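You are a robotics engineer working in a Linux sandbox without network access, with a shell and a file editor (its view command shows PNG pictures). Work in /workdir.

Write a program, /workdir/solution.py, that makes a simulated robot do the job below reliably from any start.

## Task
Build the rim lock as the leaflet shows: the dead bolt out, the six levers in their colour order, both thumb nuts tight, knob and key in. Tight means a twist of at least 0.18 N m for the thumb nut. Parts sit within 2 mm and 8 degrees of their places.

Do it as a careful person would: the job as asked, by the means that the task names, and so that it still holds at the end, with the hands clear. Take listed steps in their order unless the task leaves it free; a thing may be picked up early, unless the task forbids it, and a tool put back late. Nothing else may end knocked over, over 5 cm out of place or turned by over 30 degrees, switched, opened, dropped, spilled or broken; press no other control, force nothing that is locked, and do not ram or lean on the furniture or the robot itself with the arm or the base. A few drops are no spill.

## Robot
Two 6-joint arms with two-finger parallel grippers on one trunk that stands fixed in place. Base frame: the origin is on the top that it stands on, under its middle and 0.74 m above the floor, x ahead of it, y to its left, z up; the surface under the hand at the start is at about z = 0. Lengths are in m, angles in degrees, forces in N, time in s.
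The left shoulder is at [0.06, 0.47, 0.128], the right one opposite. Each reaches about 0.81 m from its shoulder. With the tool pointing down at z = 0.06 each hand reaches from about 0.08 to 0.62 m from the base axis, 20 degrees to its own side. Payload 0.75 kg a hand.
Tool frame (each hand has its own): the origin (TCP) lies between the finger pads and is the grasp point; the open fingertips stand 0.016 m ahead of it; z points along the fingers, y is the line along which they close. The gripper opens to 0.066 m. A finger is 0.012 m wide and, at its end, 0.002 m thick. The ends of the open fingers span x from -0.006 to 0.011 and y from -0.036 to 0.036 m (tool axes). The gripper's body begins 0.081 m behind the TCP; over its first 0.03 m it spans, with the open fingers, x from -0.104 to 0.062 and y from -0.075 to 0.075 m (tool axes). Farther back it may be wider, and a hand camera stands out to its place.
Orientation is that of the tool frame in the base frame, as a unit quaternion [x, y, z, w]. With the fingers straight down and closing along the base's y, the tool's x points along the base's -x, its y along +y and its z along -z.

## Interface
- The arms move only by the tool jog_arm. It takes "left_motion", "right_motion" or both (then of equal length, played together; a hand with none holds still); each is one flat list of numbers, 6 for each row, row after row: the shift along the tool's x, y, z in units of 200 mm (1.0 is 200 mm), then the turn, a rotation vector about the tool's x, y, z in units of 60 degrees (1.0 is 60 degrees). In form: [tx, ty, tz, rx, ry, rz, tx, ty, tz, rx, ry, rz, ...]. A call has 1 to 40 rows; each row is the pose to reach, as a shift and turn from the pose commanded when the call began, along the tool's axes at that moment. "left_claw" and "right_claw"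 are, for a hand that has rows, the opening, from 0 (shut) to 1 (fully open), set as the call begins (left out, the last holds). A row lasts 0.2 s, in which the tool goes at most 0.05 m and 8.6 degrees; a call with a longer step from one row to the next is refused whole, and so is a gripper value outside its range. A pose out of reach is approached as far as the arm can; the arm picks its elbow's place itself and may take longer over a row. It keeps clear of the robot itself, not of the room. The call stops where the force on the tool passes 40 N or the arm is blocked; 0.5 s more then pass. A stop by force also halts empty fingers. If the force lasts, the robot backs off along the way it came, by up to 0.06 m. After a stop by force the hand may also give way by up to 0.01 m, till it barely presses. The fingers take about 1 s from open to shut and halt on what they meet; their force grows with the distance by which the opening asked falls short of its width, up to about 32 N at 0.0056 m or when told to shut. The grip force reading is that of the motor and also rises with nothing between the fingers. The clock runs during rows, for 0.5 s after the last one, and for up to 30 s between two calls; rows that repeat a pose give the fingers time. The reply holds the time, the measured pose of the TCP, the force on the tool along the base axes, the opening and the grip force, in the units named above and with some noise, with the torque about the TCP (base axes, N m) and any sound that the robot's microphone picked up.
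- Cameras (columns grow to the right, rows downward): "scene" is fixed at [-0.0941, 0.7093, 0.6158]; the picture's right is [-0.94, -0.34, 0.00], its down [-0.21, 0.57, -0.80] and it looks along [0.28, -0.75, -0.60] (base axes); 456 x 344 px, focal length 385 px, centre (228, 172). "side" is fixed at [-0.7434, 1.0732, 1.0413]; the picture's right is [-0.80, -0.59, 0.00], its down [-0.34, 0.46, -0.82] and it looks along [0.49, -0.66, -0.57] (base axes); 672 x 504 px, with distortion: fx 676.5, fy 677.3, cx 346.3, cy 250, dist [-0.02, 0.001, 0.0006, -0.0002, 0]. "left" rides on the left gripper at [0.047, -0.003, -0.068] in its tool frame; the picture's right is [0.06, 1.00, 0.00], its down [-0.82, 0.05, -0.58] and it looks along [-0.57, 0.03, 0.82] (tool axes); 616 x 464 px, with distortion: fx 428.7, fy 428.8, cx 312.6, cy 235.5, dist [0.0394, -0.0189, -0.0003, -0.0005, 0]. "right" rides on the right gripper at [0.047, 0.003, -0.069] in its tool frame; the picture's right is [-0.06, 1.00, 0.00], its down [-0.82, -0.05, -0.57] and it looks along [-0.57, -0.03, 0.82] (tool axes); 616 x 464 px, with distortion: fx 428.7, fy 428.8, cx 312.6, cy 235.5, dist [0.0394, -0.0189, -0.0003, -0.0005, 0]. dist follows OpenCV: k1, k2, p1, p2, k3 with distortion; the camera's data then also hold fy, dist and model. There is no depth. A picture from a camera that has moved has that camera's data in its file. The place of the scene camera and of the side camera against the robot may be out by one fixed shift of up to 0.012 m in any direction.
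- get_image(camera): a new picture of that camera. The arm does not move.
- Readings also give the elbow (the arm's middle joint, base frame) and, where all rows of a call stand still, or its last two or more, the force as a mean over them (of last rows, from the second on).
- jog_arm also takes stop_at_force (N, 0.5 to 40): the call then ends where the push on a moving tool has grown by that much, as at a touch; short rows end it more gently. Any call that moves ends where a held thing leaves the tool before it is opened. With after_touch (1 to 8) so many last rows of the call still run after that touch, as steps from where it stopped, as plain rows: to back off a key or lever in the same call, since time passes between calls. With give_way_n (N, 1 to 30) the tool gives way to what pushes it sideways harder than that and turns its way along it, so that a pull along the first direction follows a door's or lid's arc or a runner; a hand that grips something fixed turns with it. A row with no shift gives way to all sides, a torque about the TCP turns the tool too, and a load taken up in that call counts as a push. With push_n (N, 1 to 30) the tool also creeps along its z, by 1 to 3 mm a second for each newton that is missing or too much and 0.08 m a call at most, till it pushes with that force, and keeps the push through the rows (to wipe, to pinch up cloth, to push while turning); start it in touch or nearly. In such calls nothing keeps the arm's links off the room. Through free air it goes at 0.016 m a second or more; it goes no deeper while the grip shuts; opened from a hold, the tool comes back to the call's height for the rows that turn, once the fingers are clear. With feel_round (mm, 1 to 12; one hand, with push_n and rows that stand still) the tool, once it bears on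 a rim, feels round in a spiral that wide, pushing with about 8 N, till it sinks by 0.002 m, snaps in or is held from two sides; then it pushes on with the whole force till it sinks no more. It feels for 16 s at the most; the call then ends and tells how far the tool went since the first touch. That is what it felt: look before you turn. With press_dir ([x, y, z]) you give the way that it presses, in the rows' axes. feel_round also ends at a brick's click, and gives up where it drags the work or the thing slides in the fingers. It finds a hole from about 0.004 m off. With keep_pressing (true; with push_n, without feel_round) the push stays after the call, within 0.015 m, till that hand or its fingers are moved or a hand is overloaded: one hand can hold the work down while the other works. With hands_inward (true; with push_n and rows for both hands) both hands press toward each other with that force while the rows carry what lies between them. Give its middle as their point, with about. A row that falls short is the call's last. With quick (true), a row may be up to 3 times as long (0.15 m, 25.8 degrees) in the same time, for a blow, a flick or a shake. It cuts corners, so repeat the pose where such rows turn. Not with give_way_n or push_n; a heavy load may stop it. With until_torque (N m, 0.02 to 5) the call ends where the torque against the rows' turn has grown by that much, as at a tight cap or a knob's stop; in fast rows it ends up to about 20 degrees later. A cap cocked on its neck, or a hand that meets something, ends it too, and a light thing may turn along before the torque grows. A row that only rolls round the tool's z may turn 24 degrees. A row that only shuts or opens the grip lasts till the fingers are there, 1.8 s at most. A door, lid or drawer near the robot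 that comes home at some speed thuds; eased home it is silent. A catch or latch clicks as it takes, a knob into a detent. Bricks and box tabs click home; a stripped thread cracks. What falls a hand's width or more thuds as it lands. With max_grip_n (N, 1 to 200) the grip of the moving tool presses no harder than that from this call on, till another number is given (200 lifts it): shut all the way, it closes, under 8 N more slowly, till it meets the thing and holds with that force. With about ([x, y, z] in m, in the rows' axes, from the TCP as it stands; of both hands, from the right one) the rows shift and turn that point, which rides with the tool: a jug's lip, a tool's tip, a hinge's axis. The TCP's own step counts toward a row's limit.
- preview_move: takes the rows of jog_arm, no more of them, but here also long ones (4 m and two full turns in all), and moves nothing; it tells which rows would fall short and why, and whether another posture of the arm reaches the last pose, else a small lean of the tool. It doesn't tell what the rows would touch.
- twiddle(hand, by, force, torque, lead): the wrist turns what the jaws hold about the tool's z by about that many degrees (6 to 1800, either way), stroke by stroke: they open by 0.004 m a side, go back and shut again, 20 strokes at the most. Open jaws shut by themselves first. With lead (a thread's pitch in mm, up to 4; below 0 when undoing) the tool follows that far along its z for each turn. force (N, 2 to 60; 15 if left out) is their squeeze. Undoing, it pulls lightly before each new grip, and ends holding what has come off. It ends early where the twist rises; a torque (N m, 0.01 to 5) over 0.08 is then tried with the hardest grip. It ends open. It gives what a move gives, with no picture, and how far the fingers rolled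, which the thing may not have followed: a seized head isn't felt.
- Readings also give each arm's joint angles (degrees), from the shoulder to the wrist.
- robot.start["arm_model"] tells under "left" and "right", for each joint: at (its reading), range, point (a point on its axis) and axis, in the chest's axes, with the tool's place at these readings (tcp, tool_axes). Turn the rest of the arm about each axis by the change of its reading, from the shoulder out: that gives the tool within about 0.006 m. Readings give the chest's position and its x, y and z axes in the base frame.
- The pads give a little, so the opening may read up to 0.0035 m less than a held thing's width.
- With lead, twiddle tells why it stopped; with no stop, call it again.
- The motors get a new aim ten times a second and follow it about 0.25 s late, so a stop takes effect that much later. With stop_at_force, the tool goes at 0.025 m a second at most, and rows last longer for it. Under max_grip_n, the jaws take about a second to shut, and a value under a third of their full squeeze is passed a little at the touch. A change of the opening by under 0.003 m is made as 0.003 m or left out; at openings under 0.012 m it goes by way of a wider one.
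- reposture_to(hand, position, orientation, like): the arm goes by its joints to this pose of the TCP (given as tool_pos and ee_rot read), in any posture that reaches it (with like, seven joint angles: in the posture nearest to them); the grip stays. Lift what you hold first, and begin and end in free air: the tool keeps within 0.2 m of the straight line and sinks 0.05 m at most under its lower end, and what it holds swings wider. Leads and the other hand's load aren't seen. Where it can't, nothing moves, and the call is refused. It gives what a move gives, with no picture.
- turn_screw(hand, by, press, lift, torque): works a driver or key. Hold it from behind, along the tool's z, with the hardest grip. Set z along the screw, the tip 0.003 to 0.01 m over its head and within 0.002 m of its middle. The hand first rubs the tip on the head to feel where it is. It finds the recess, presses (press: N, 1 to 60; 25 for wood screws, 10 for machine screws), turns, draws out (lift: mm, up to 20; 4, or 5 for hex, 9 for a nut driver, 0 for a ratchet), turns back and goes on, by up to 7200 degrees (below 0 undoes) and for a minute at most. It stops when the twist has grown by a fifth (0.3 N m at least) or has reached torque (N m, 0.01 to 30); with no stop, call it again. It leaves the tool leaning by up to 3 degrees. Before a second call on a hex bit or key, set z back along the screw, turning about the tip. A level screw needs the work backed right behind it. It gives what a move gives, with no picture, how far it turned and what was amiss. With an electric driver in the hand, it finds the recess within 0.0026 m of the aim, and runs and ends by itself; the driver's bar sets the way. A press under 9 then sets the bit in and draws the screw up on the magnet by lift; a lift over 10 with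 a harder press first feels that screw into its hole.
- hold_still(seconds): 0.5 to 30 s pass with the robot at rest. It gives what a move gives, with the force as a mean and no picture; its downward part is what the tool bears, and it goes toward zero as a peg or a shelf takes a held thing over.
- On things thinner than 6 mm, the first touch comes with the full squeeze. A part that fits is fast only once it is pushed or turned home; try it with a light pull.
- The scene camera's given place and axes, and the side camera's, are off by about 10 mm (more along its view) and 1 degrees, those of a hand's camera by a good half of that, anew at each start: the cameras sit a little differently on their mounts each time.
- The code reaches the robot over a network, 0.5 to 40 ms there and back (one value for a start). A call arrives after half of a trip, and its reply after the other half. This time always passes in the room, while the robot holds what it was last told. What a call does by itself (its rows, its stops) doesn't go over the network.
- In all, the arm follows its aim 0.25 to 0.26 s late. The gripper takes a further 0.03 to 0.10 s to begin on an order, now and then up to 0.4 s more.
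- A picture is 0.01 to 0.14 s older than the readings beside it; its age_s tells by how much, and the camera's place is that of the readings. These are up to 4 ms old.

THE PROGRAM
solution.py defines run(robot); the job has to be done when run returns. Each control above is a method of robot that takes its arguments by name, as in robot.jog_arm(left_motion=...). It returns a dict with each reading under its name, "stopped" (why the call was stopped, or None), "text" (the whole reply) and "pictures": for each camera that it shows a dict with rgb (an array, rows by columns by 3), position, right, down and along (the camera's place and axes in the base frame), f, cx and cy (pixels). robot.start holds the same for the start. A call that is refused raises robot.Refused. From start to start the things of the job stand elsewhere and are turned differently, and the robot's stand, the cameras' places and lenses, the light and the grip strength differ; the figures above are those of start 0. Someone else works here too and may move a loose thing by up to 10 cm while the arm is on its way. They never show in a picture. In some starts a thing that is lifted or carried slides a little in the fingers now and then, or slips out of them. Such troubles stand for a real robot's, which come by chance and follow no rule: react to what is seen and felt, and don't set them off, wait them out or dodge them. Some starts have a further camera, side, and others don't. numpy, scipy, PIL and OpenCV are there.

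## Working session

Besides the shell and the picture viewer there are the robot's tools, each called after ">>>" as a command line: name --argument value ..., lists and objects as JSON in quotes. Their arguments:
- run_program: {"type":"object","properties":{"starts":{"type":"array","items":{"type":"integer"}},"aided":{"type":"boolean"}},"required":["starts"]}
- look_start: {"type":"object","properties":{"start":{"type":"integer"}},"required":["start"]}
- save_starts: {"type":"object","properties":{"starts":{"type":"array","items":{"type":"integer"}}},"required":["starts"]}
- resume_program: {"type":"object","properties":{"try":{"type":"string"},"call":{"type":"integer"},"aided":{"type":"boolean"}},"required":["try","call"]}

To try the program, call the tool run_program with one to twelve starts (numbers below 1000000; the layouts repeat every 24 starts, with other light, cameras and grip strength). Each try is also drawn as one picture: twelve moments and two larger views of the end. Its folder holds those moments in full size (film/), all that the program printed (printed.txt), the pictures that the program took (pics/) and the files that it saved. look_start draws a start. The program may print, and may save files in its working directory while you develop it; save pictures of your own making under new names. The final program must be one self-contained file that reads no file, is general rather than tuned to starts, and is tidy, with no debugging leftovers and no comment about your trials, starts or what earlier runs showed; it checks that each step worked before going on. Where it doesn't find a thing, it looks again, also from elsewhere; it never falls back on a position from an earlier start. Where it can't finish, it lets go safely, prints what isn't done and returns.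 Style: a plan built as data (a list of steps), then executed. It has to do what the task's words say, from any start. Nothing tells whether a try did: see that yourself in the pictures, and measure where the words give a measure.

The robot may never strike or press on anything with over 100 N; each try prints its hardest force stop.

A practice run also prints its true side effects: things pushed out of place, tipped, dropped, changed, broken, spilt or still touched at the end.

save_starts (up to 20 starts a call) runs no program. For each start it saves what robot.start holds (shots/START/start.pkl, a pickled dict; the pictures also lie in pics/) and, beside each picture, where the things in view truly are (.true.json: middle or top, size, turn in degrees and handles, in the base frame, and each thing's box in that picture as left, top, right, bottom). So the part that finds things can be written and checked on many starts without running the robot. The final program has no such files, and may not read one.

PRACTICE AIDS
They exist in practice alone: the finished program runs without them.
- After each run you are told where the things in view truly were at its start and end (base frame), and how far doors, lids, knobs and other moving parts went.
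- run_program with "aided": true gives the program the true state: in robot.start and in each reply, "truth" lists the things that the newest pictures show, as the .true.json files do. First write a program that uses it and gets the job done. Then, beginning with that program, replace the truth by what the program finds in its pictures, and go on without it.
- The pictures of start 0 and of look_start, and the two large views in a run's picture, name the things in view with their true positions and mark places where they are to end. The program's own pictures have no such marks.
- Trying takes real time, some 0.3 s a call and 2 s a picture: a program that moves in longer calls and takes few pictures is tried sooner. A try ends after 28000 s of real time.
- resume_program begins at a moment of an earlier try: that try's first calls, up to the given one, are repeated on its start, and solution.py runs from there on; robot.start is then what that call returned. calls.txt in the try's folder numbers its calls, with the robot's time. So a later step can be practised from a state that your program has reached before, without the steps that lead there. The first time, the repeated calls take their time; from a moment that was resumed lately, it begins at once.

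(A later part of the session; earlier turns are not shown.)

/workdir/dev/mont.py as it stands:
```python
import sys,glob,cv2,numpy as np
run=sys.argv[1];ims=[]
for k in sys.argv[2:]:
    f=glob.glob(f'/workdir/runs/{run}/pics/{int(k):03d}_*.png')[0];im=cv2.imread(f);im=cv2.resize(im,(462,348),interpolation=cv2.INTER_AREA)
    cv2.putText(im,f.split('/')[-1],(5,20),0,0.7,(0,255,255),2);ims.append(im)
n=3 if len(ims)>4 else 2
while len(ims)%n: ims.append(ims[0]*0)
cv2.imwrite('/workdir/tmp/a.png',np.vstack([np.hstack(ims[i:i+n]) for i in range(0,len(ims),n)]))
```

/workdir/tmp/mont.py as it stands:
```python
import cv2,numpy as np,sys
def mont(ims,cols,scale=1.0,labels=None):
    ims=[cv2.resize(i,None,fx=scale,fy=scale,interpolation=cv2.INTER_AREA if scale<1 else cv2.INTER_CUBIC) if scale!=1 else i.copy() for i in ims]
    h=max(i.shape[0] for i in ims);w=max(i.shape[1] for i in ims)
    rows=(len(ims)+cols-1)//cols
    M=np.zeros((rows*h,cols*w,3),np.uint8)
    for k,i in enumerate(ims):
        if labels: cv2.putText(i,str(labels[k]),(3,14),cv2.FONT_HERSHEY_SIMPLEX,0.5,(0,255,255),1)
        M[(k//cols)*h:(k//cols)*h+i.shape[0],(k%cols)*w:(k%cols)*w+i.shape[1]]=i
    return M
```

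View /workdir/tmp/a.png

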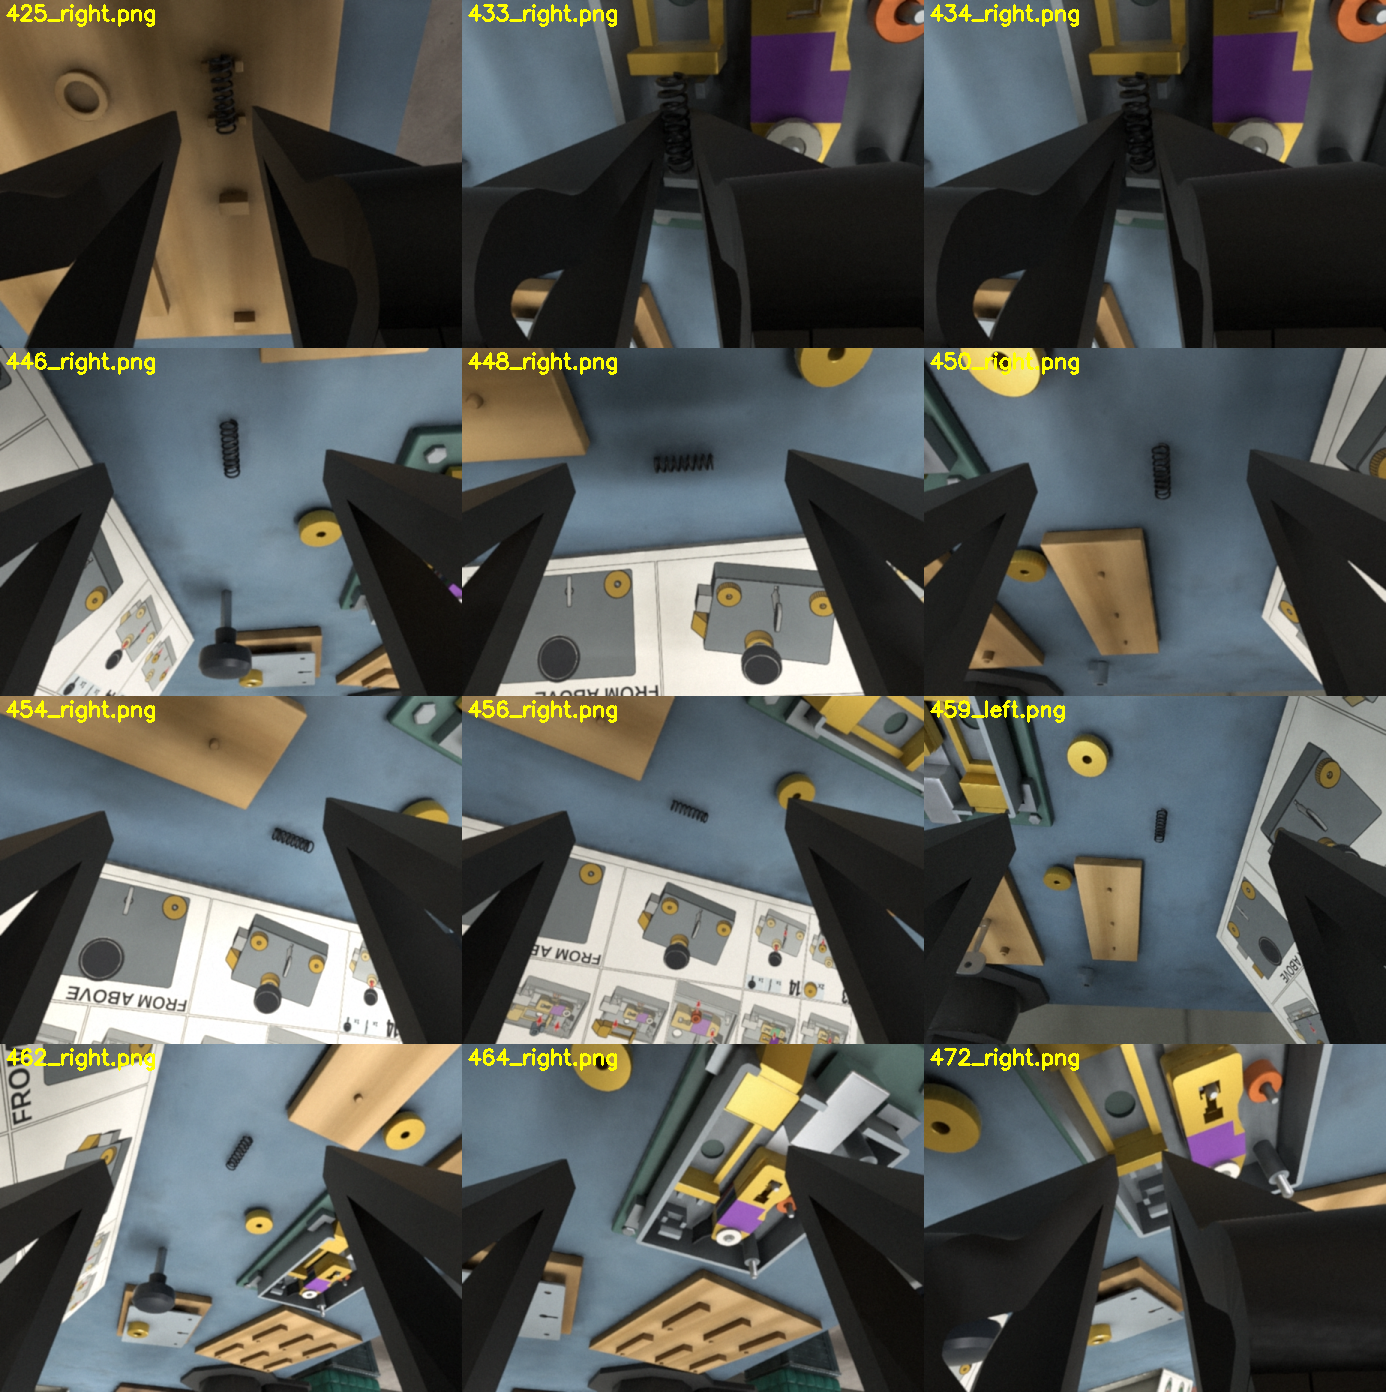

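```bash
cd /workdir && ls runs/043_start2010/pics | grep png | sed 's/.png//;s/_left/L/;s/_right/R/' | sort -n| tr '\n' ' '; echo; grep -v -E "jog_arm$|get_image$|reposture_to$" runs/043_start2010/calls.txt | cut -c1-150 | head -30; cat dev/data.py
```

```text
000L 000R 000_scene 000_side 008L 010L 014L 016L 019L 021L 024L 026L 029L 034R 037R 041R 043R 046R 048R 051R 053R 056R 059R 061R 064R 066R 069R 071R 077L 079L 082L 084L 086L 093R 103R 119R 122R 126L 143L 165L 168L 178L 193L 196L 212L 224L 228L 238L 256L 260L 270L 280L 283L 292L 307L 309L 313R 317L 326L 337L 342R 350R 358R 362R 375R 379L 383R 387R 396R 399R 403R 411R 414R 418R 427R 430R 434R 443R 446R 451R 455L 458R 463R 466L 471R 474R 479R 483L 486R 491R 499R 501R 506R 520R 530L 533R 537R 547R 559R 561R 568L 576L 580R 588R 590R 602R 605L 607L 610R 615L 618L 629L 643L 645L 647L 650L 658L 659L 662L 674L 678R 680R 685R 694R 706R 715R 723R 732R 743R 752R 762R 778R 780R 783R 788R 797R 807R 810L 815R 828R 838L 841R 845L 855L 868L 872R 877L 889L 892R 894R 901L 908L 918L 921R 925L 936L 946L 949R 954L 962L 971L 980L 990L 999L 1008L 1016L 1025L 1040L 1044R 1048R 1051R 1054R 1061R 1067R 1072L 1074L 1077R 1081R 1084L 1087R 1092R 1095L 1098R 1100R 1103R 1114R 1117R 1122L 1125R 1127R 1130L 1134R 1136R 1139L 1142R 1145R 1148R 1150R 1152R 1154R 1157L 1159L 1163L 1174L 1178R 1181L 1183L 1187R 1190L 1192L 1194L 1198R 1201L 1205L 1211R 1214L 1218L 1234L 1237L 1239L 1241L 1244L 1247L 1250R 1252R 1255L 1257L 1259L 1265R 1270R 1273L 1275L 1279R 1283L 1288L 1291R 1295L 1299R 1301R 1304L 1306L 1308L 1312R 1316L 1319R 1323L 1328L 1331R 1333R 1335R 
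exec(open('/workdir/dev/lib.py').read())
_D={}
def run11(s):
    if s not in _D: _D[s]=pickle.load(open(f'/workdir/runs/011_start{s}/pics.pkl','rb'))
    return _D[s]
def raw(p,gain=None):
    im=p['rgb'][:,:,::-1].astype(float)
    if gain is None: gain=min(3,235/np.percentile(im,99))
    return np.clip(im*gain,0,255).astype(np.uint8)
def crop(p,c,half,scale=3,gain=None):
    pic=Picture(p);u=pic.project(apply(inv(p['cam']),np.array(c,float)))
    h=half*pic.focal[0]/np.linalg.norm(p['cam'][:3,3]-c)
    s=scale
    M=np.array([[s/(2*h),0,-(u[0]-h)*s/(2*h)],[0,s/(2*h),-(u[1]-h)*s/(2*h)]])
    im=cv2.warpAffine(p['rgb'][:,:,::-1].copy(),M,(s,s),flags=cv2.INTER_CUBIC).astype(float)
    if gain is None: gain=min(3,235/np.percentile(im,99))
    return np.clip(im*gain,0,255).astype(np.uint8)
def truth(s):
    T={}
    for p in run11(s)['pics']:
        for t in p['truth'] or []:
            L=T.setdefault(t['name'],[]);c=np.array(t['centre'])*1000
            if all(np.linalg.norm(c-o['c'])>8 for o in L): L.append(dict(t,c=c))
    return T
def aimed(p,T):
    L=T[p['tag']];cam=p['cam']
    return min(L,key=lambda t:np.linalg.norm(t['c']-cam[:3,3]))
def views_of(s,idx,place,shape,extra=(),reach=24,cov=spread(3,3,3,1.5,1.5,1.5)):
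    V=[]
    for i in idx:
        p=run11(s)['pics'][i];pic=Picture(p);bl=[(fingers_bulk(p['width']),inv(p['Y']),1.5)]+[(sh,inv(p['cam'])@M,m) for sh,M,m in extra]
        M=inv(p['cam'])@place
        c=[pic.fit(shape,m,cov,bl,reach=8) for _,m in pic.slide(shape,M,reach,bl,3)]
        if not c: continue
        f=max(c,key=lambda f:f.score);V.append([pic,f.place,bl,p])
    return V
def show(V,sh,name='tmp/a.png',cols=4,w=450,h=330):
    cv2.imwrite(name,fitmont([overlay(v[0],[(sh,v[1])],4,'auto',blockers=v[2]) for v in V],cols,w,h))
def worlds(V,ref):
    for v in V: print(to_step(inv(ref)@v[3]['cam']@v[1]).round(1))
def learn_world(make,par,sets,fixed=(),widths=(5,4,3,2,1.4,1,1,.8,.8),sig=3.,level=.3,reach=24,extra=()):
    """sets: (start, indices, world place); one pose per set, small corrections per view"""
    par=dict(par);p0=dict(par);names=[k for k in par if k not in fixed];n=len(names)
    W=[M.copy() for _,_,M in sets];V=[]
    for k,(s,idx,M) in enumerate(sets):
        for v in views_of(s,idx,M,make(par),reach=reach,extra=extra,cov=spread(2,2,2,1,1,1)):
            V.append(v+[k,v[3]['cam']])
    cs=np.array([.4,.4,.4,.15,.15,.15])
    for width in widths:
        sh=make(par);alt=[make({**par,k:par[k]+.01}) for k in names]
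        N=n+6*len(W)+6*len(V);H=np.zeros((N,N));g=np.zeros(N);sc=[]
        H[:n,:n]=np.eye(n)/sig**2;g[:n]=[(p0[k]-par[k])/sig**2 for k in names]
        for k,M in enumerate(W):
            w=np.array([20,20,20,level,level,10.])**-2 if lean(sets[k][2])%180<1 or lean(sets[k][2])>179 else np.array([20,20,20,10,10,10.])**-2
            a=n+6*k;H[a:a+6,a:a+6]+=np.diag(w);g[a:a+6]-=w*to_step(inv(sets[k][2])@M)
        for j,v in enumerate(V):
            pic,M,bl,p,k,cam=v
            i,a=pic.visible(sh,M,bl);b0=n+6*len(W)+6*j
            e=to_step(inv(W[k])@cam@M);A=np.zeros((6,N));A[:,b0:b0+6]=np.eye(6);A[:,n+6*k:n+6*k+6]=-np.eye(6)
            C=carry(inv(M));I=np.linalg.inv(C@np.diag(cs**2)@C.T);H+=A.T@I@A;g-=A.T@I@e
            if len(i)<8: sc.append(0);continue
            X,px,nr=pic.outline(sh,M,i,a);off,sure=pic.edges_near(px,nr,2.5*width+1)
            Wt=sure/(1+(off/width)**2)**2;b=Wt.argmax(1);r=np.arange(len(i));w=Wt[r,b]/(0.25+0.03*np.bincount(i)[i]);o=off[r,b]
            sc.append(np.mean(sure[r,b]*np.exp(-.5*(o/.9)**2)))
            J=np.zeros((len(i),N));J[:,b0:b0+6]=pic.rates(M,X,nr)
            for c,s in enumerate(alt): J[:,c]=np.sum((pic.project(apply(M,s.points(i,a)))-px)*nr,1)/.01
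            H+=J.T@(J*w[:,None]);g+=J.T@(w*o)
        d=np.linalg.solve(H,g)
        for k,x in zip(names,d): par[k]+=x
        for k in range(len(W)): W[k]=W[k]@from_step(d[n+6*k:n+6*k+6])
        for j,v in enumerate(V): v[1]=v[1]@from_step(d[n+6*len(W)+6*j:][:6])
    sd=np.sqrt(np.diag(np.linalg.inv(H)))
    print(' '.join(f'{k}={par[k]:.2f}'+(f'(±{s:.1f})' if s>.15 else '') for k,s in zip(names,sd)));print('scores',np.round(sc,2))
    for M,(s,_,M0) in zip(W,sets): print(' set',s,(M[:3,3]-M0[:3,3]).round(1),to_step(inv(M0)@M)[3:].round(1))
    return par,V,W
class FakeRobot:
    class Refused(Exception): pass
    def __init__(s,start=0): s.start=pickle.load(open(f'/workdir/shots/{start}/start.pkl','rb'))
def load(run,s):
    """a rig and its views as recorded"""
    D=pickle.load(open(glob.glob(f'/workdir/runs/{run:03d}_start{s}/pics.pkl')[0],'rb'));rig=Rig(FakeRobot());views=[]
    for a in rig.arms: a.__dict__.update(D['arms'][a.side])
    for k,p in enumerate(D['pics']):
        a=rig.arms[p['side']=='right'];a.q,a.width=p['q'],p['width'];v=View(p,a);v.number=k;v.shot=p;views.append(v)
    return rig,views,D
def truth_of(D):
    T={}
    for p in D['pics']:
        for t in p['truth'] or []:
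            L=T.setdefault(t['name'],[]);c=np.array(t['centre'])*1000
            if all(np.linalg.norm(c-o['c'])>8 for o in L): L.append(dict(t,c=c))
    return T
NAMES=['dead bolt']+[c+' lever' for c in LEVER_TINTS]+['key bush','packing washer','latch','latch spring','follower','cover','thumb nut','thumb nut','key','knob']
TRUE={'thumb nut':'thumb nut','key bush':'key bush','follower':'knob follower','knob':'door knob'}
def bench13(s):
    rig,V,D=load(13,s);n=[v.arm.side for v in V].index('right');S=V[:9]+V[n:n+9];B=Bench(rig,NAMES);P=pickle.load(open(f'/workdir/tmp/bench{s}.pkl','rb'))
    for i,t in enumerate(rig.things): t.place=P['things'][i]
    for a,o,g in zip(rig.arms,P['off'],P['grey']): a.offsets=o;B.grey[a]=g
    return B,S,V,D

class load:
    """pictures of a run: load('022_start0')[k]"""
    def __init__(s,name):
        s.dir=sorted(glob.glob(f'/workdir/runs/{name}*'),key=len)[0];s.D=pickle.load(open(s.dir+'/pics.pkl','rb'));s.pics=s.D['pics']
        s.files=sorted([f for f in glob.glob(s.dir+'/pics/*.png') or glob.glob(s.dir.replace('/runs/','/keep/')+'/*.png')],key=lambda f:int(os.path.basename(f).split('_')[0]))
        s.files=[f for f in s.files if not os.path.basename(f).startswith('000_')]
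    def __getitem__(s,k):
        p=s.pics[k]
        if p['rgb'] is None:
            for f in s.files:
                if f.endswith(p['side']+'.png') and np.allclose(json.load(open(f[:-3]+'json'))['position'],p['position'],atol=2e-5) and abs(json.load(open(f[:-3]+'json')).get('age_s',0)-p['age_s'])<1e-6:
                    p['rgb']=cv2.imread(f)[:,:,::-1].copy();break
        return p
class FakeRobot:
    Refused=Exception
    def __init__(s): s.start=pickle.load(open('/workdir/shots/0/start.pkl','rb'))
def world(run,k):
    """rig, bench and builder as they were before step k"""
    exec(open('/workdir/dev/x_run.py').read().split('def state')[1].join(['def state','']).split('def _picture')[0],globals());globals()['CALLS']=[0]
    rig=Rig(FakeRobot());bench=Bench(rig,PART_NAMES);restore(rig,bench,pickle.load(open(f'/workdir/runs/{run}/state{k}.pkl','rb')))
    for t in rig.things:
        if t.place is not None: t.place=from_step(to_step(t.place))
    return rig,bench,Builder(rig,bench)
class OldView(View):
    def __init__(s,p,rig):
        Picture.__init__(s,p);s.arm=rig.arms[p['side']=='right'];s.q=p['q'];s.width=round(p['width'],1);s.fix=np.eye(4);s._cam=p['cam']
    @property
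    def camera(s): return s.fix@s._cam
```

```bash
cd /workdir && python3 dev/mont.py 043_start2010 342 350 358 362 375 387 396 418 434 474 506 537
```

```text
(no output)
```

View /workdir/tmp/a.png

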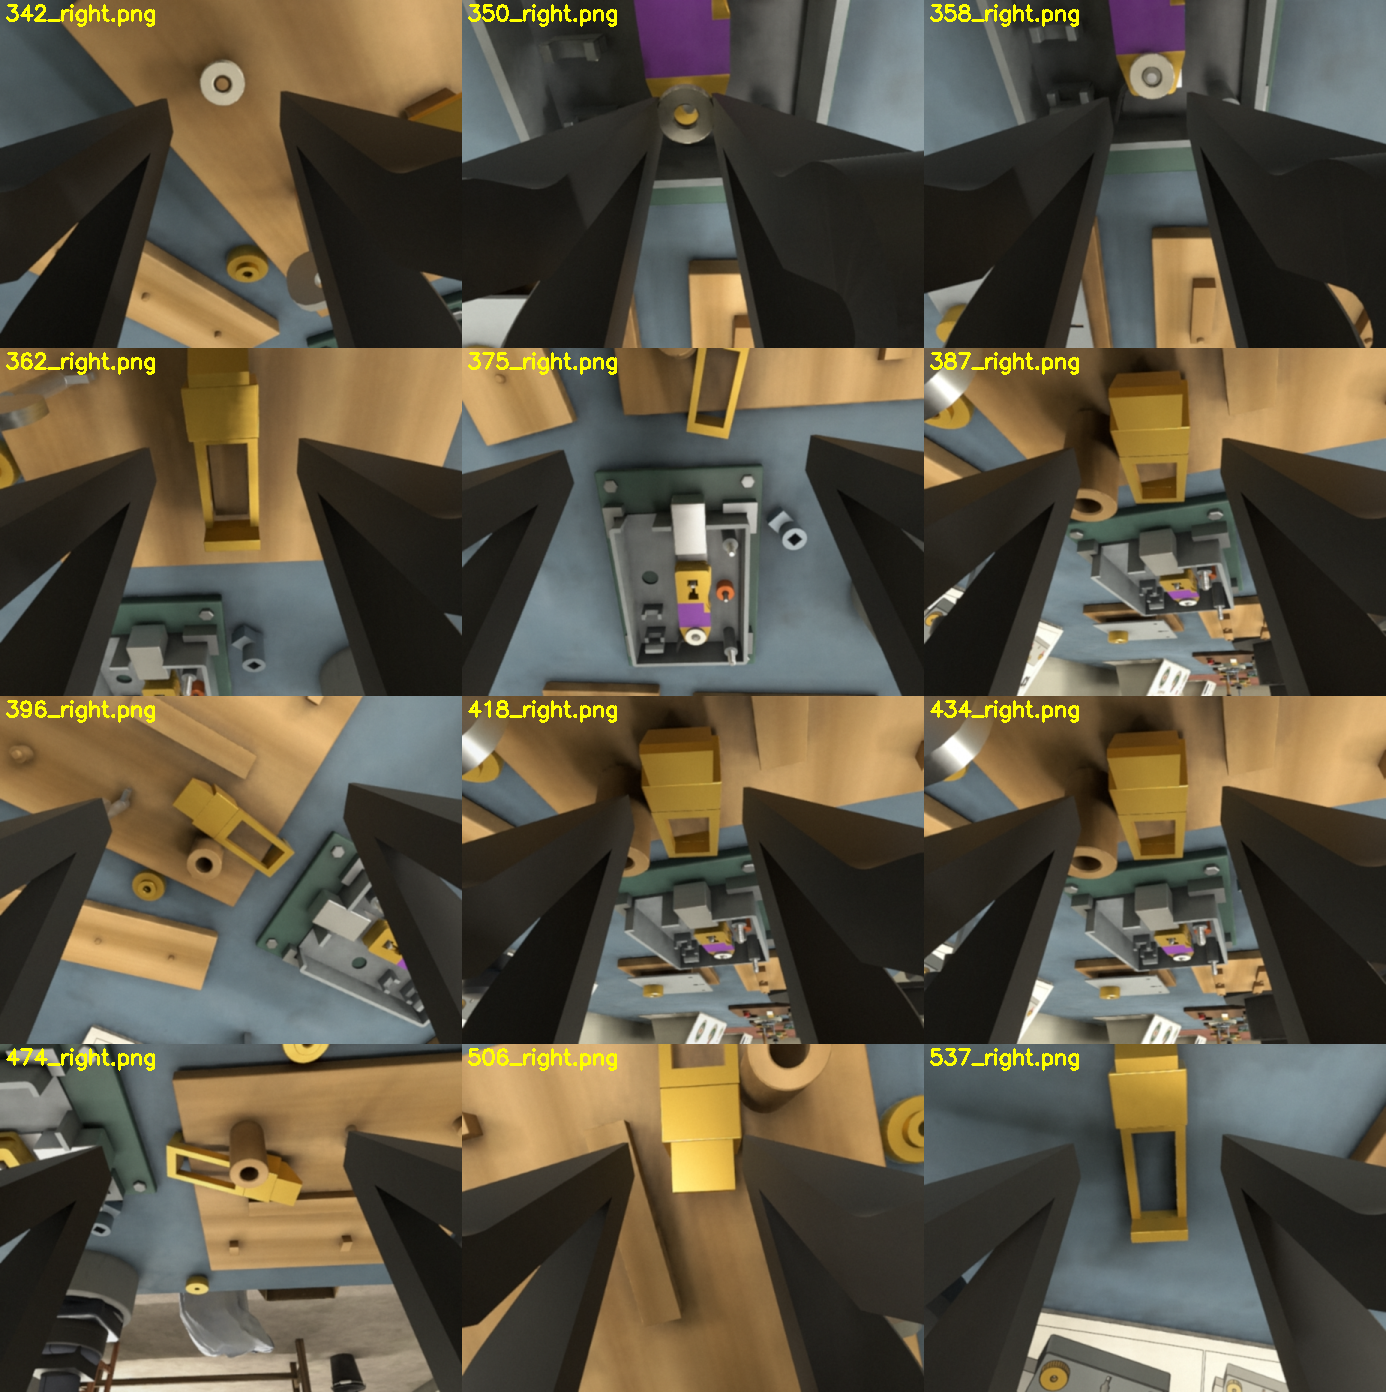

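```bash
cd /workdir && python3 dev/mont.py 043_start2010 568 602 615 618 629 647 650 658 662 674 678 685
```

```text
(no output)
```

View /workdir/tmp/a.png

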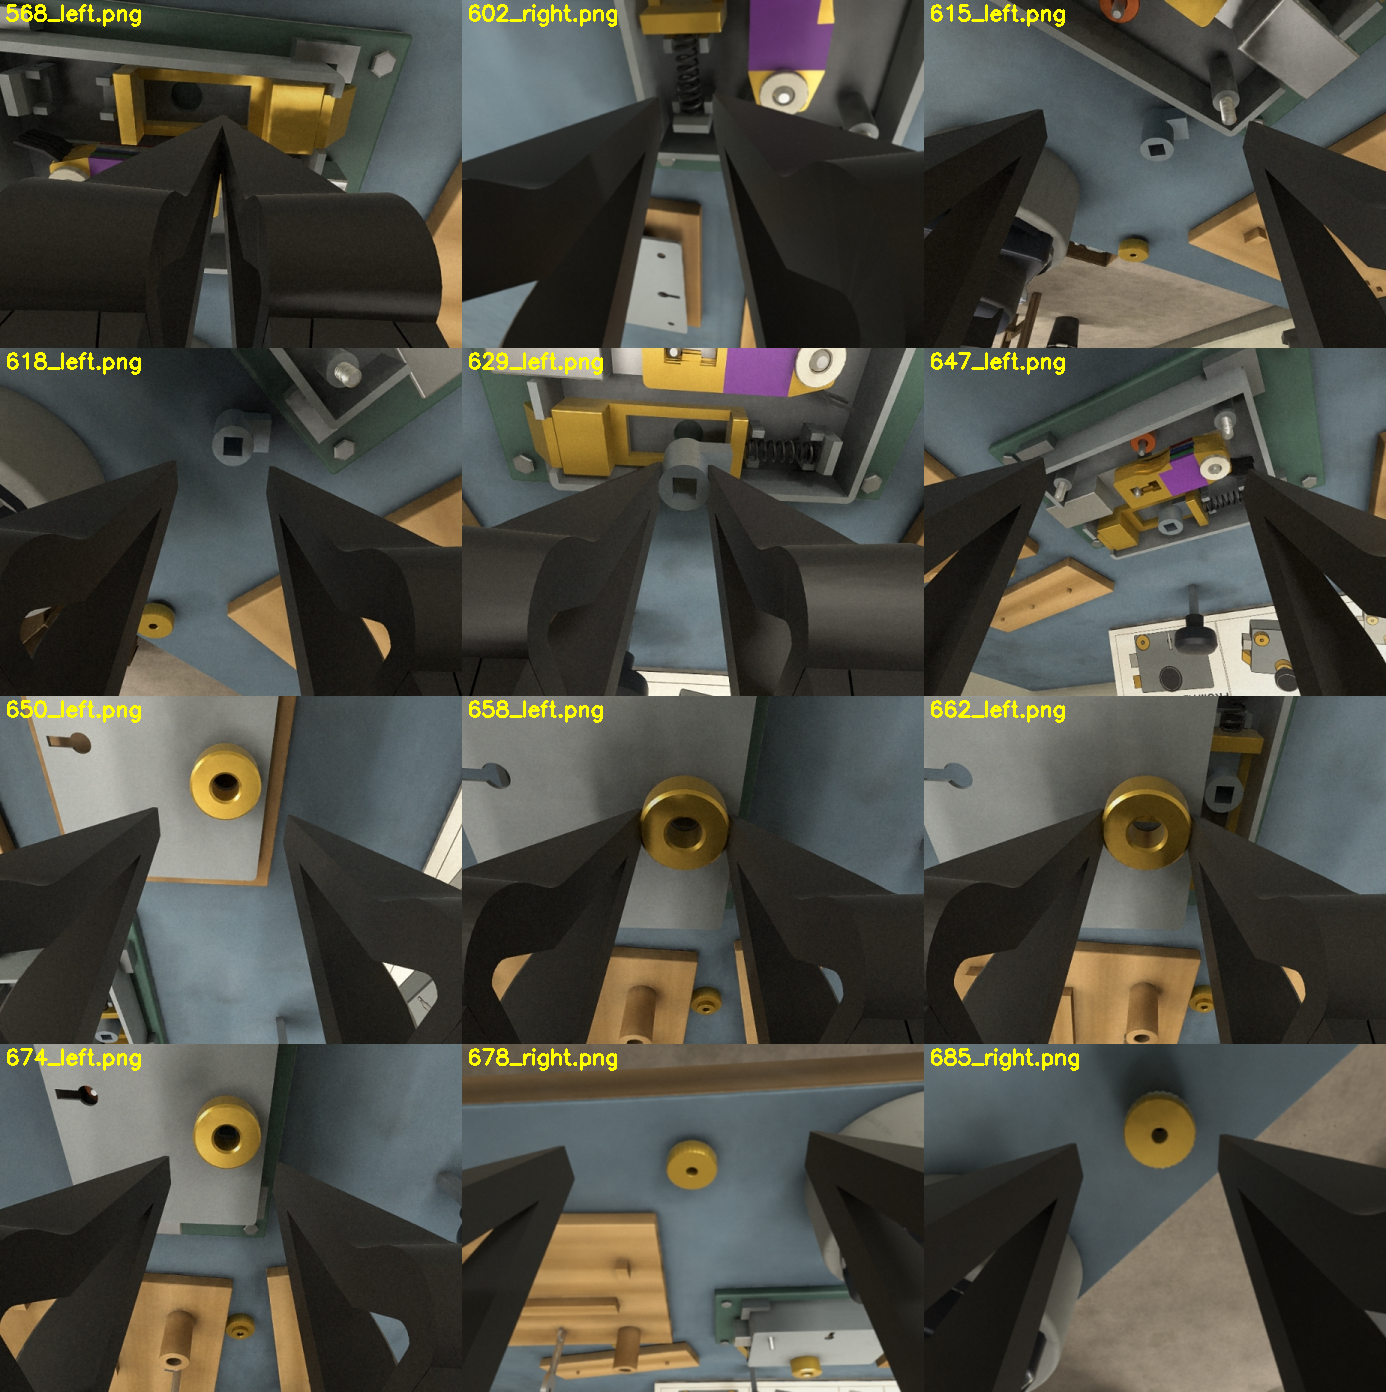

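```bash
cd /workdir && python3 dev/mont.py 043_start2010 1040 1044 1048 1054 1061 1067 1103 1114 1163 1174 1218 1234
```

```text
(no output)
```

View /workdir/tmp/a.png

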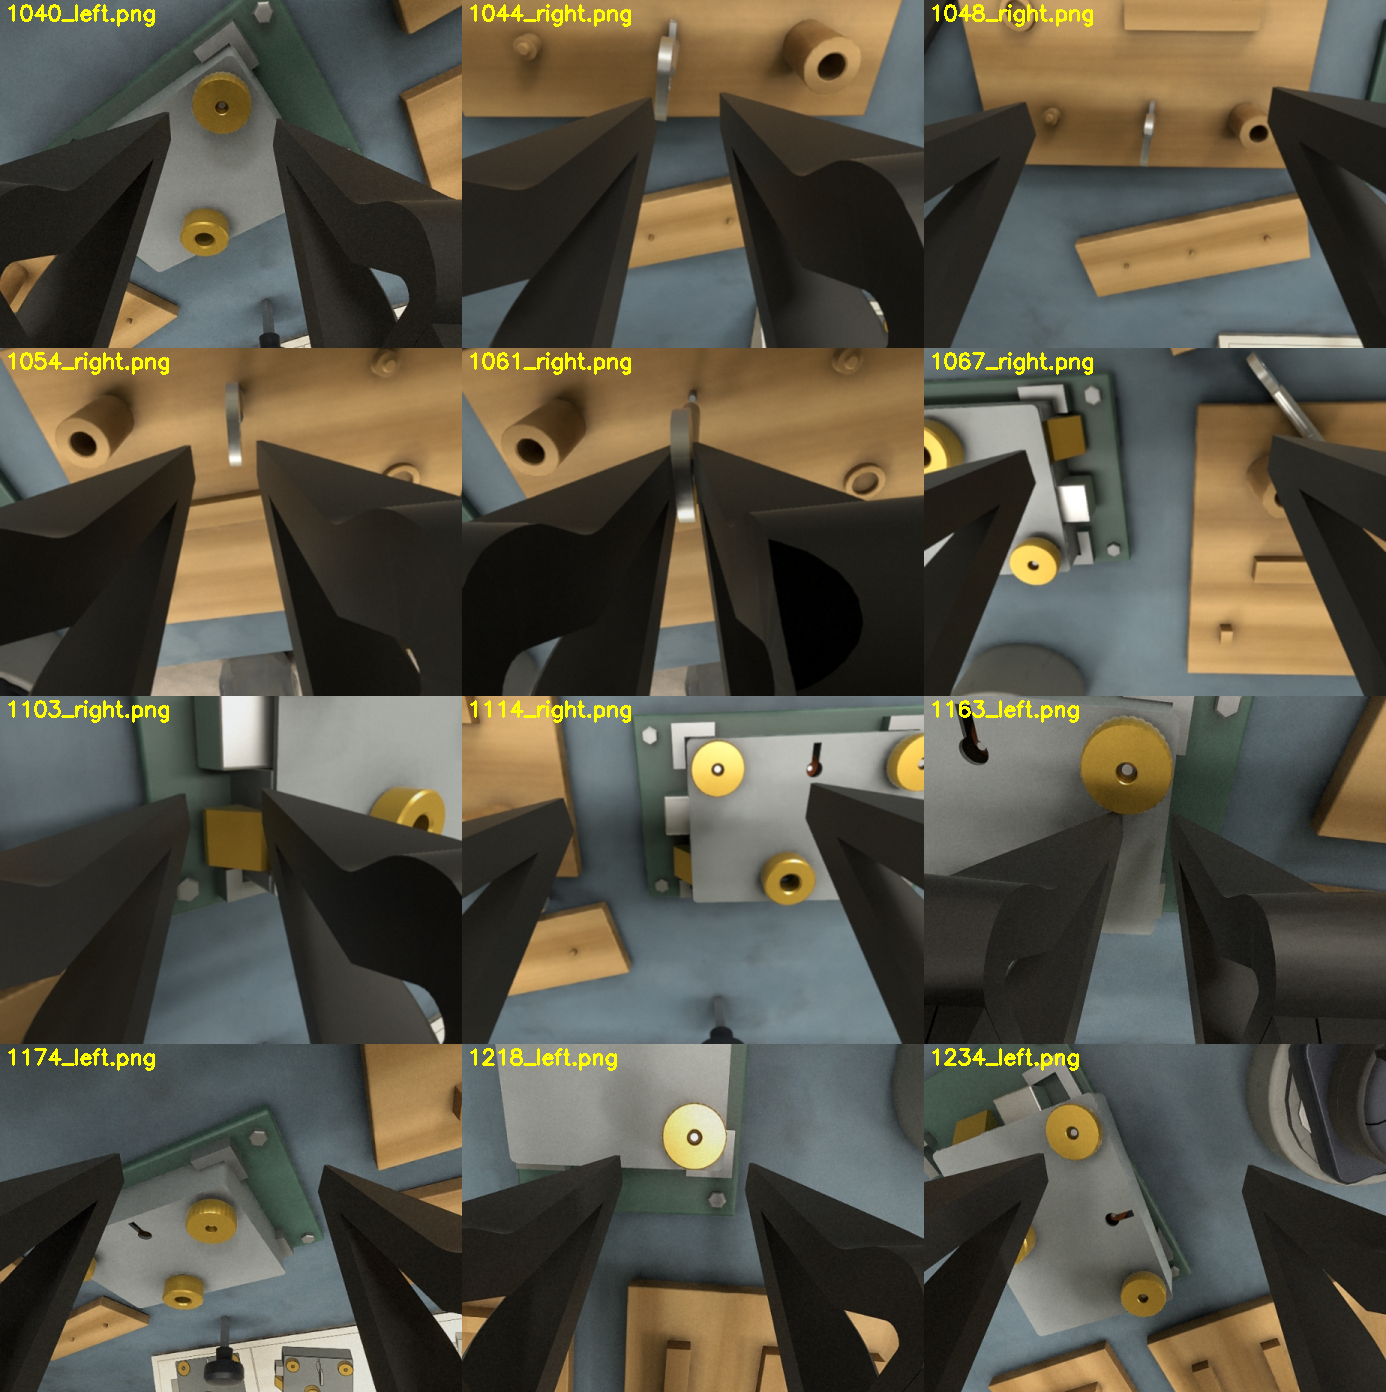

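```bash
cd /workdir && cat src/20_picture* src/52_view* | grep -v "^ *note("
```

```text
# ---------------------------------------------------------------- pictures

class Fit:
    """A pose in the camera, what the picture alone says about it, and how well the edges matched."""

    def __init__(self, place, info=np.zeros((6, 6)), pull=np.zeros(6), score=0.0, count=0):
        self.place, self.info, self.pull, self.score, self.count = place, info, pull, score, count
        self.evidence = count * (score - 0.25)

    @property
    def distinct(self):
        """From 1 down to 0, where the matched edges all run one way: any straight line would do for those."""
        _, lesser, greater = np.linalg.eigvalsh(self.info[:3, :3])
        return min(1, 12 * lesser / max(greater, 1e-9))


class Picture:
    """An undistorted picture in which edge models are found."""

    def __init__(self, shot):
        self.focal = np.array([shot["f"], shot.get("fy", shot["f"])])
        self.centre = np.array([shot["cx"], shot["cy"]])
        self.size = shot["rgb"].shape[1::-1]
        lens = np.array([[self.focal[0], 0, self.centre[0]], [0, self.focal[1], self.centre[1]], [0, 0, 1]])
        maps = cv2.initUndistortRectifyMap(lens, np.array(shot.get("dist", np.zeros(5)), float), None, lens,
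                                           self.size, cv2.CV_32FC1)
        raw = cv2.remap(shot["rgb"].astype(np.float32), *maps, cv2.INTER_CUBIC, borderMode=cv2.BORDER_REPLICATE)
        self.rgb = cv2.GaussianBlur(np.clip(raw, 0, 255), (0, 0), 0.8)
        self.slopes = [cv2.Scharr(self.rgb, cv2.CV_32F, *d) / 32 for d in ((1, 0), (0, 1))]
        level = cv2.GaussianBlur(self.rgb.mean(axis=2), (0, 0), 2)
        self.grain = float(np.percentile(np.linalg.norm(self.slopes[0], axis=2), 35))
        self.faint = (0.5 + 1.6 * self.grain + 0.02 * level).astype(np.float32)
        axes = np.c_[shot["right"], shot["down"], shot["along"]]
        self.given = pose(Rotation.from_matrix(axes).as_matrix(), np.array(shot["position"]) * 1000)

    def project(self, points):
        return points[..., :2] / np.maximum(points[..., 2:], 1e-3) * self.focal + self.centre

    def rays(self, pixels):
        flat = (np.asarray(pixels, float) - self.centre) / self.focal
        return np.concatenate([flat, np.ones_like(flat[..., :1])], axis=-1)

    def inside(self, pixels, border=4):
        return np.all((pixels > border) & (pixels < np.array(self.size) - 1 - border), axis=-1)

    @staticmethod
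    def read(layer, pixels):
        pixels = pixels.astype(np.float32)
        return cv2.remap(layer, pixels[..., 0], pixels[..., 1], cv2.INTER_LINEAR, borderMode=cv2.BORDER_REPLICATE)

    def clear(self, seen, blockers):
        """Which points, given in the camera, are in the picture and behind no blocker: (shape, place, margin)."""
        keep = (seen[:, 2] > 20) & self.inside(self.project(seen))
        for other, where, margin in blockers:
            k = np.flatnonzero(keep)
            keep[k] = ~other.hides(inv(where)[:3, 3], apply(inv(where), seen[k]), margin)
        return keep

    def visible(self, shape, place, blockers=()):
        index, along = shape.seen_from(inv(place)[:3, 3])
        keep = self.clear(apply(place, shape.points(index, along)), blockers)
        return index[keep], along[keep]

    def outline(self, shape, place, index, along):
        """Pixels of edge samples, and the edges' normals there."""
        points = shape.points(index, along)
        pixels = self.project(apply(place, points))
        ahead = self.project(apply(place, points + 0.1 * unit(shape.edges[index, 1] - shape.edges[index, 0])))
        return points, pixels, unit(ahead - pixels)[:, ::-1] * [1, -1]

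    def across(self, pixels, normals):
        """Slope across edges with these normals, and how sure it is (0 to 1) that one runs there."""
        gx, gy = (self.read(s, pixels) for s in self.slopes)
        nx, ny = normals[:, None, :1], normals[:, None, 1:]
        slope = np.linalg.norm(gx * nx + gy * ny, axis=-1)
        clean = np.maximum(slope - 1.2 * np.linalg.norm(gy * nx - gx * ny, axis=-1), 0) ** 2
        return slope, clean / (clean + self.read(self.faint, pixels) ** 2)

    def edges_near(self, pixels, normals, reach):
        """For each sample the offsets of the edges found along its normal, and their weights."""
        offsets = np.arange(-int(reach) - 1, int(reach) + 2, dtype=float)
        slope, sure = self.across(pixels[:, None] + offsets[None, :, None] * normals[:, None], normals)
        a, b, c = slope[:, :-2], slope[:, 1:-1], slope[:, 2:]
        peak = (b > a) & (b >= c)
        fine = np.where(peak, 0.5 * (a - c) / np.minimum(a - 2 * b + c, -1e-6), 0)
        return offsets[1:-1] + fine, peak * sure[:, 1:-1]

    def rates(self, place, points, normals):
        """How many pixels each sample moves along its normal for a step of the shape in its own axes."""
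        seen = apply(place, points)
        scaled = normals * self.focal / seen[:, 2:]
        g = np.c_[scaled, -np.sum(scaled * seen[:, :2], axis=1) / seen[:, 2]] @ place[:3, :3]
        return np.c_[g, np.radians(np.cross(points, g))]

    def fit(self, shape, start, cov, blockers=(), reach=6.0, prior=None):
        """Pulls the shape onto the edges within reach pixels, held to the prior pose by cov."""
        stiff, prior = np.linalg.inv(cov), start if prior is None else prior
        place, index = start, None
        for width in [w for w in (16, 9, 5, 2.5) if w < reach] + [1.4, 0.8]:
            if index is None or width > 2:
                index, along = self.visible(shape, place, blockers)
            if len(index) < 8:
                return Fit(start)
            points, pixels, normals = self.outline(shape, place, index, along)
            offsets, sure = self.edges_near(pixels, normals, 2.5 * width + 1)
            rates, rows = self.rates(place, points, normals), np.arange(len(index))
            # the samples of one edge err together, and so count for less than their number
            share = 1 / (0.25 + 0.03 * np.bincount(index)[index]) / max(1.0, (width / 2) ** 2)
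            away, step = to_step(inv(prior) @ place), np.zeros(6)
            for _ in range(5):
                miss = offsets - (rates @ step)[:, None]
                weights = sure / (1 + (miss / width) ** 2) ** 2
                best = weights.argmax(axis=1)
                w = weights[rows, best] * share
                info = rates.T @ (rates * w[:, None])
                step = np.linalg.solve(info + stiff, rates.T @ (w * offsets[rows, best]) - stiff @ away)
            place = place @ from_step(step)
        miss = offsets[rows, best] - rates @ step
        score = np.mean(sure[rows, best] * np.exp(-0.5 * (miss / 0.9) ** 2))
        return Fit(place, info, rates.T @ (w * miss), float(score), len(index))

    def slide(self, shape, place, reach, blockers=(), keep=1):
        """The best places of the shape when it is shifted across the view by up to reach pixels."""
        index, along = self.visible(shape, place, blockers)
        if len(index) < 8:
            return []
        pick = np.linspace(0, len(index) - 1, min(len(index), 260)).astype(int)
        points, pixels, normals = self.outline(shape, place, index[pick], along[pick])
        steps = np.arange(-reach, reach + 1, 2.0)
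        shifts = np.stack(np.meshgrid(steps, steps), axis=-1).reshape(-1, 2)
        score = np.array([self.across(pixels[:, None] + row, normals)[1].mean(axis=0) for row in np.split(shifts, len(steps))])
        peaks = np.flatnonzero(score >= cv2.dilate(score, np.ones((5, 5), np.uint8)))
        depth = apply(place, points)[:, 2].mean()
        return [(score.flat[k], at(*(shifts[k] / self.focal * depth), 0) @ place)
                for k in peaks[np.argsort(-score.flat[peaks])[:keep]]]


# ---------------------------------------------------------------- views

class View(Picture):
    """A picture from a hand's camera, with the posture in which it was taken."""

    def __init__(self, shot, arm):
        super().__init__(shot)
        self.arm, self.q, self.fix, self.width = arm, arm.q, arm.fix, round(arm.width, 1)

    @property
    def camera(self):
        return self.fix @ self.arm.chain(self.q)[-1] @ self.arm.camera

    def blockers(self, things, margin=-0.1):
        """The fingers and the things, as far as they are in this picture."""
        found, back = [(fingers_bulk(self.width), inv(self.arm.camera), 1.5)], inv(self.camera)
        for thing in things:
            pixels = self.project(apply(back @ thing.place, thing.shape.hull))
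            if np.all(pixels.max(axis=0) > 0) and np.all(pixels.min(axis=0) < self.size):
                found.append((thing.shape, back @ thing.place, margin))
        return found

    def ground(self, pixels, height=0.0):
        """Where the rays through the pixels meet a level plane."""
        camera = self.camera
        rays = self.rays(pixels) @ camera[:3, :3].T
        return camera[:3, 3] + rays * ((height - camera[2, 3]) / np.minimum(rays[..., 2:], -0.05))

    def locate(self, shape, guess, cov, blockers):
        """The best fit of a shape near a guessed place in the room; its place is given in the camera."""
        prior = inv(self.camera) @ guess
        doubt = np.sqrt(cov.diagonal()[:3].max()) * self.focal[0] / max(np.linalg.norm(prior[:3, 3]), 60)
        starts = [prior]
        if doubt > 2:
            starts += [place for _, place in self.slide(shape, prior, 2 * int(min(1.5 * doubt, 30)), blockers, 3)]
        fits = [self.fit(shape, start, cov, blockers, 6 if doubt < 12 else 12, prior) for start in starts]

        def merit(fit):
            away = to_step(inv(prior) @ fit.place)
            return fit.score - 0.002 * away @ np.linalg.solve(cov, away)
        return max(fits, key=merit)

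    def observe(self, shape, guess, cov, blockers):
        """The place of a shape and its covariance once this picture is taken in, and the fit behind them."""
        fit = self.locate(shape, guess, cov, blockers)
        eye = inv(fit.place)[:3, 3] - shape.hull.mean(axis=0)
        # a slight error in a shape's size makes a large one in its distance
        ray = np.r_[eye, 0, 0, 0] * shape.vague / np.linalg.norm(np.ptp(shape.hull, axis=0))
        damping = np.linalg.inv(np.eye(6) + fit.info @ np.outer(ray, ray))
        pull = fit.pull + fit.info @ to_step(inv(guess) @ self.camera @ fit.place)
        cov = np.linalg.inv(np.linalg.inv(cov) + damping @ fit.info)
        return guess @ from_step(cov @ damping @ pull), cov, fit

    def shows(self, shape, place, blockers):
        """How much of the near side of a shape at this place is in sight."""
        place = inv(self.camera) @ place
        if np.linalg.norm(place[:3, 3]) > SIGHT:
            return 0.0
        index, along = shape.seen_from(inv(place)[:3, 3], most=120)
        return self.clear(apply(place, shape.points(index, along)), blockers).sum() / max(len(index), 1)

    def tint(self, points):
        """Redness, blueness and brightness, as logarithms, of what shows within the outline of points in the room."""
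        outline = cv2.convexHull(self.project(apply(inv(self.camera), points)).clip(-1e4, 1e4).astype(np.int32))
        mask = cv2.fillConvexPoly(np.zeros(self.rgb.shape[:2], np.uint8), outline, 1) > 0
        r, g, b = np.log(self.rgb[mask] + 6).T if mask.any() else np.zeros((3, 1))
        return np.median([r - g, b - g, g], axis=1)

    def spots(self, things, supports):
        """Where unexplained edges run in several directions, on the table or the supports, as (strength, pixel)."""
        pixels = np.stack(np.meshgrid(*(np.arange(1.5, n, 4) for n in self.size)), axis=-1)
        seen = apply(inv(self.camera), self.ground(pixels, 3.0)).reshape(-1, 3)
        free = self.clear(seen, self.blockers([t for t in things if t not in supports], 2.5))
        free = (free & (np.linalg.norm(seen, axis=1) < SIGHT)).reshape(pixels.shape[:2]).astype(np.uint8)
        free = cv2.resize(cv2.erode(free, None), self.size, interpolation=cv2.INTER_NEAREST)
        for thing in supports:
            place = inv(self.camera) @ thing.place
            edges = thing.shape.edges[np.unique(self.visible(thing.shape, place, self.blockers(supports))[0])]
            for ends in apply(place, edges[:, :2]):
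                if ends[:, 2].min() > 20:
                    cv2.line(free, *self.project(ends).astype(int).tolist(), 0, 6)
        xx, xy, yy = (np.sum(self.slopes[i] * self.slopes[j], axis=2) for i, j in ((0, 0), (0, 1), (1, 1)))
        tensor = np.dstack([xx, xy, yy]) * (free / (xx + yy + (6 * self.faint) ** 2))[..., None]
        found = []
        for sigma in (7, 18):
            xx, xy, yy = cv2.split(cv2.GaussianBlur(tensor, (0, 0), sigma))
            lesser = sigma * (xx + yy - np.hypot(xx - yy, 2 * xy))
            peaks = np.argwhere((lesser > 0.7) & (lesser >= cv2.dilate(lesser, np.ones((3 * sigma,) * 2))))
            found += [(lesser[y, x], np.array([x, y], float)) for y, x in peaks]
        found.sort(key=lambda spot: -spot[0])
        return [spot for k, spot in enumerate(found) if all(np.linalg.norm(spot[1] - other) > 18 for _, other in found[:k])]

    def share(self, shape, fit):
        """How much of the shape's near side this picture shows."""
        return fit.count / max(len(shape.seen_from(inv(fit.place)[:3, 3])[0]), 1)

    def hunt(self, shape, places, reach, cell, cov, things, tries=4):
        """The best fit of a shape that lies like one of the places, anywhere within reach of them."""
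        centre = np.mean([apply(place, shape.hull).mean(axis=0) for place in places], axis=0)
        size = np.linalg.norm(np.ptp(shape.hull, axis=0)) / 2
        chart, blockers = Chart([self], centre, reach + 1.2 * size, cell, things), self.blockers(things)
        matches = chart.sweep(shape, places, reach, keep=1)[:tries]
        pixels = 3 * cell * self.focal[0] / np.linalg.norm(centre - chart.eye)
        fits = [self.fit(shape, inv(self.camera) @ place, cov, blockers, max(6, 2 * pixels)) for _, place in matches]
        return max(fits, key=lambda fit: fit.score * fit.distinct * min(1, self.share(shape, fit) / 0.6))
```

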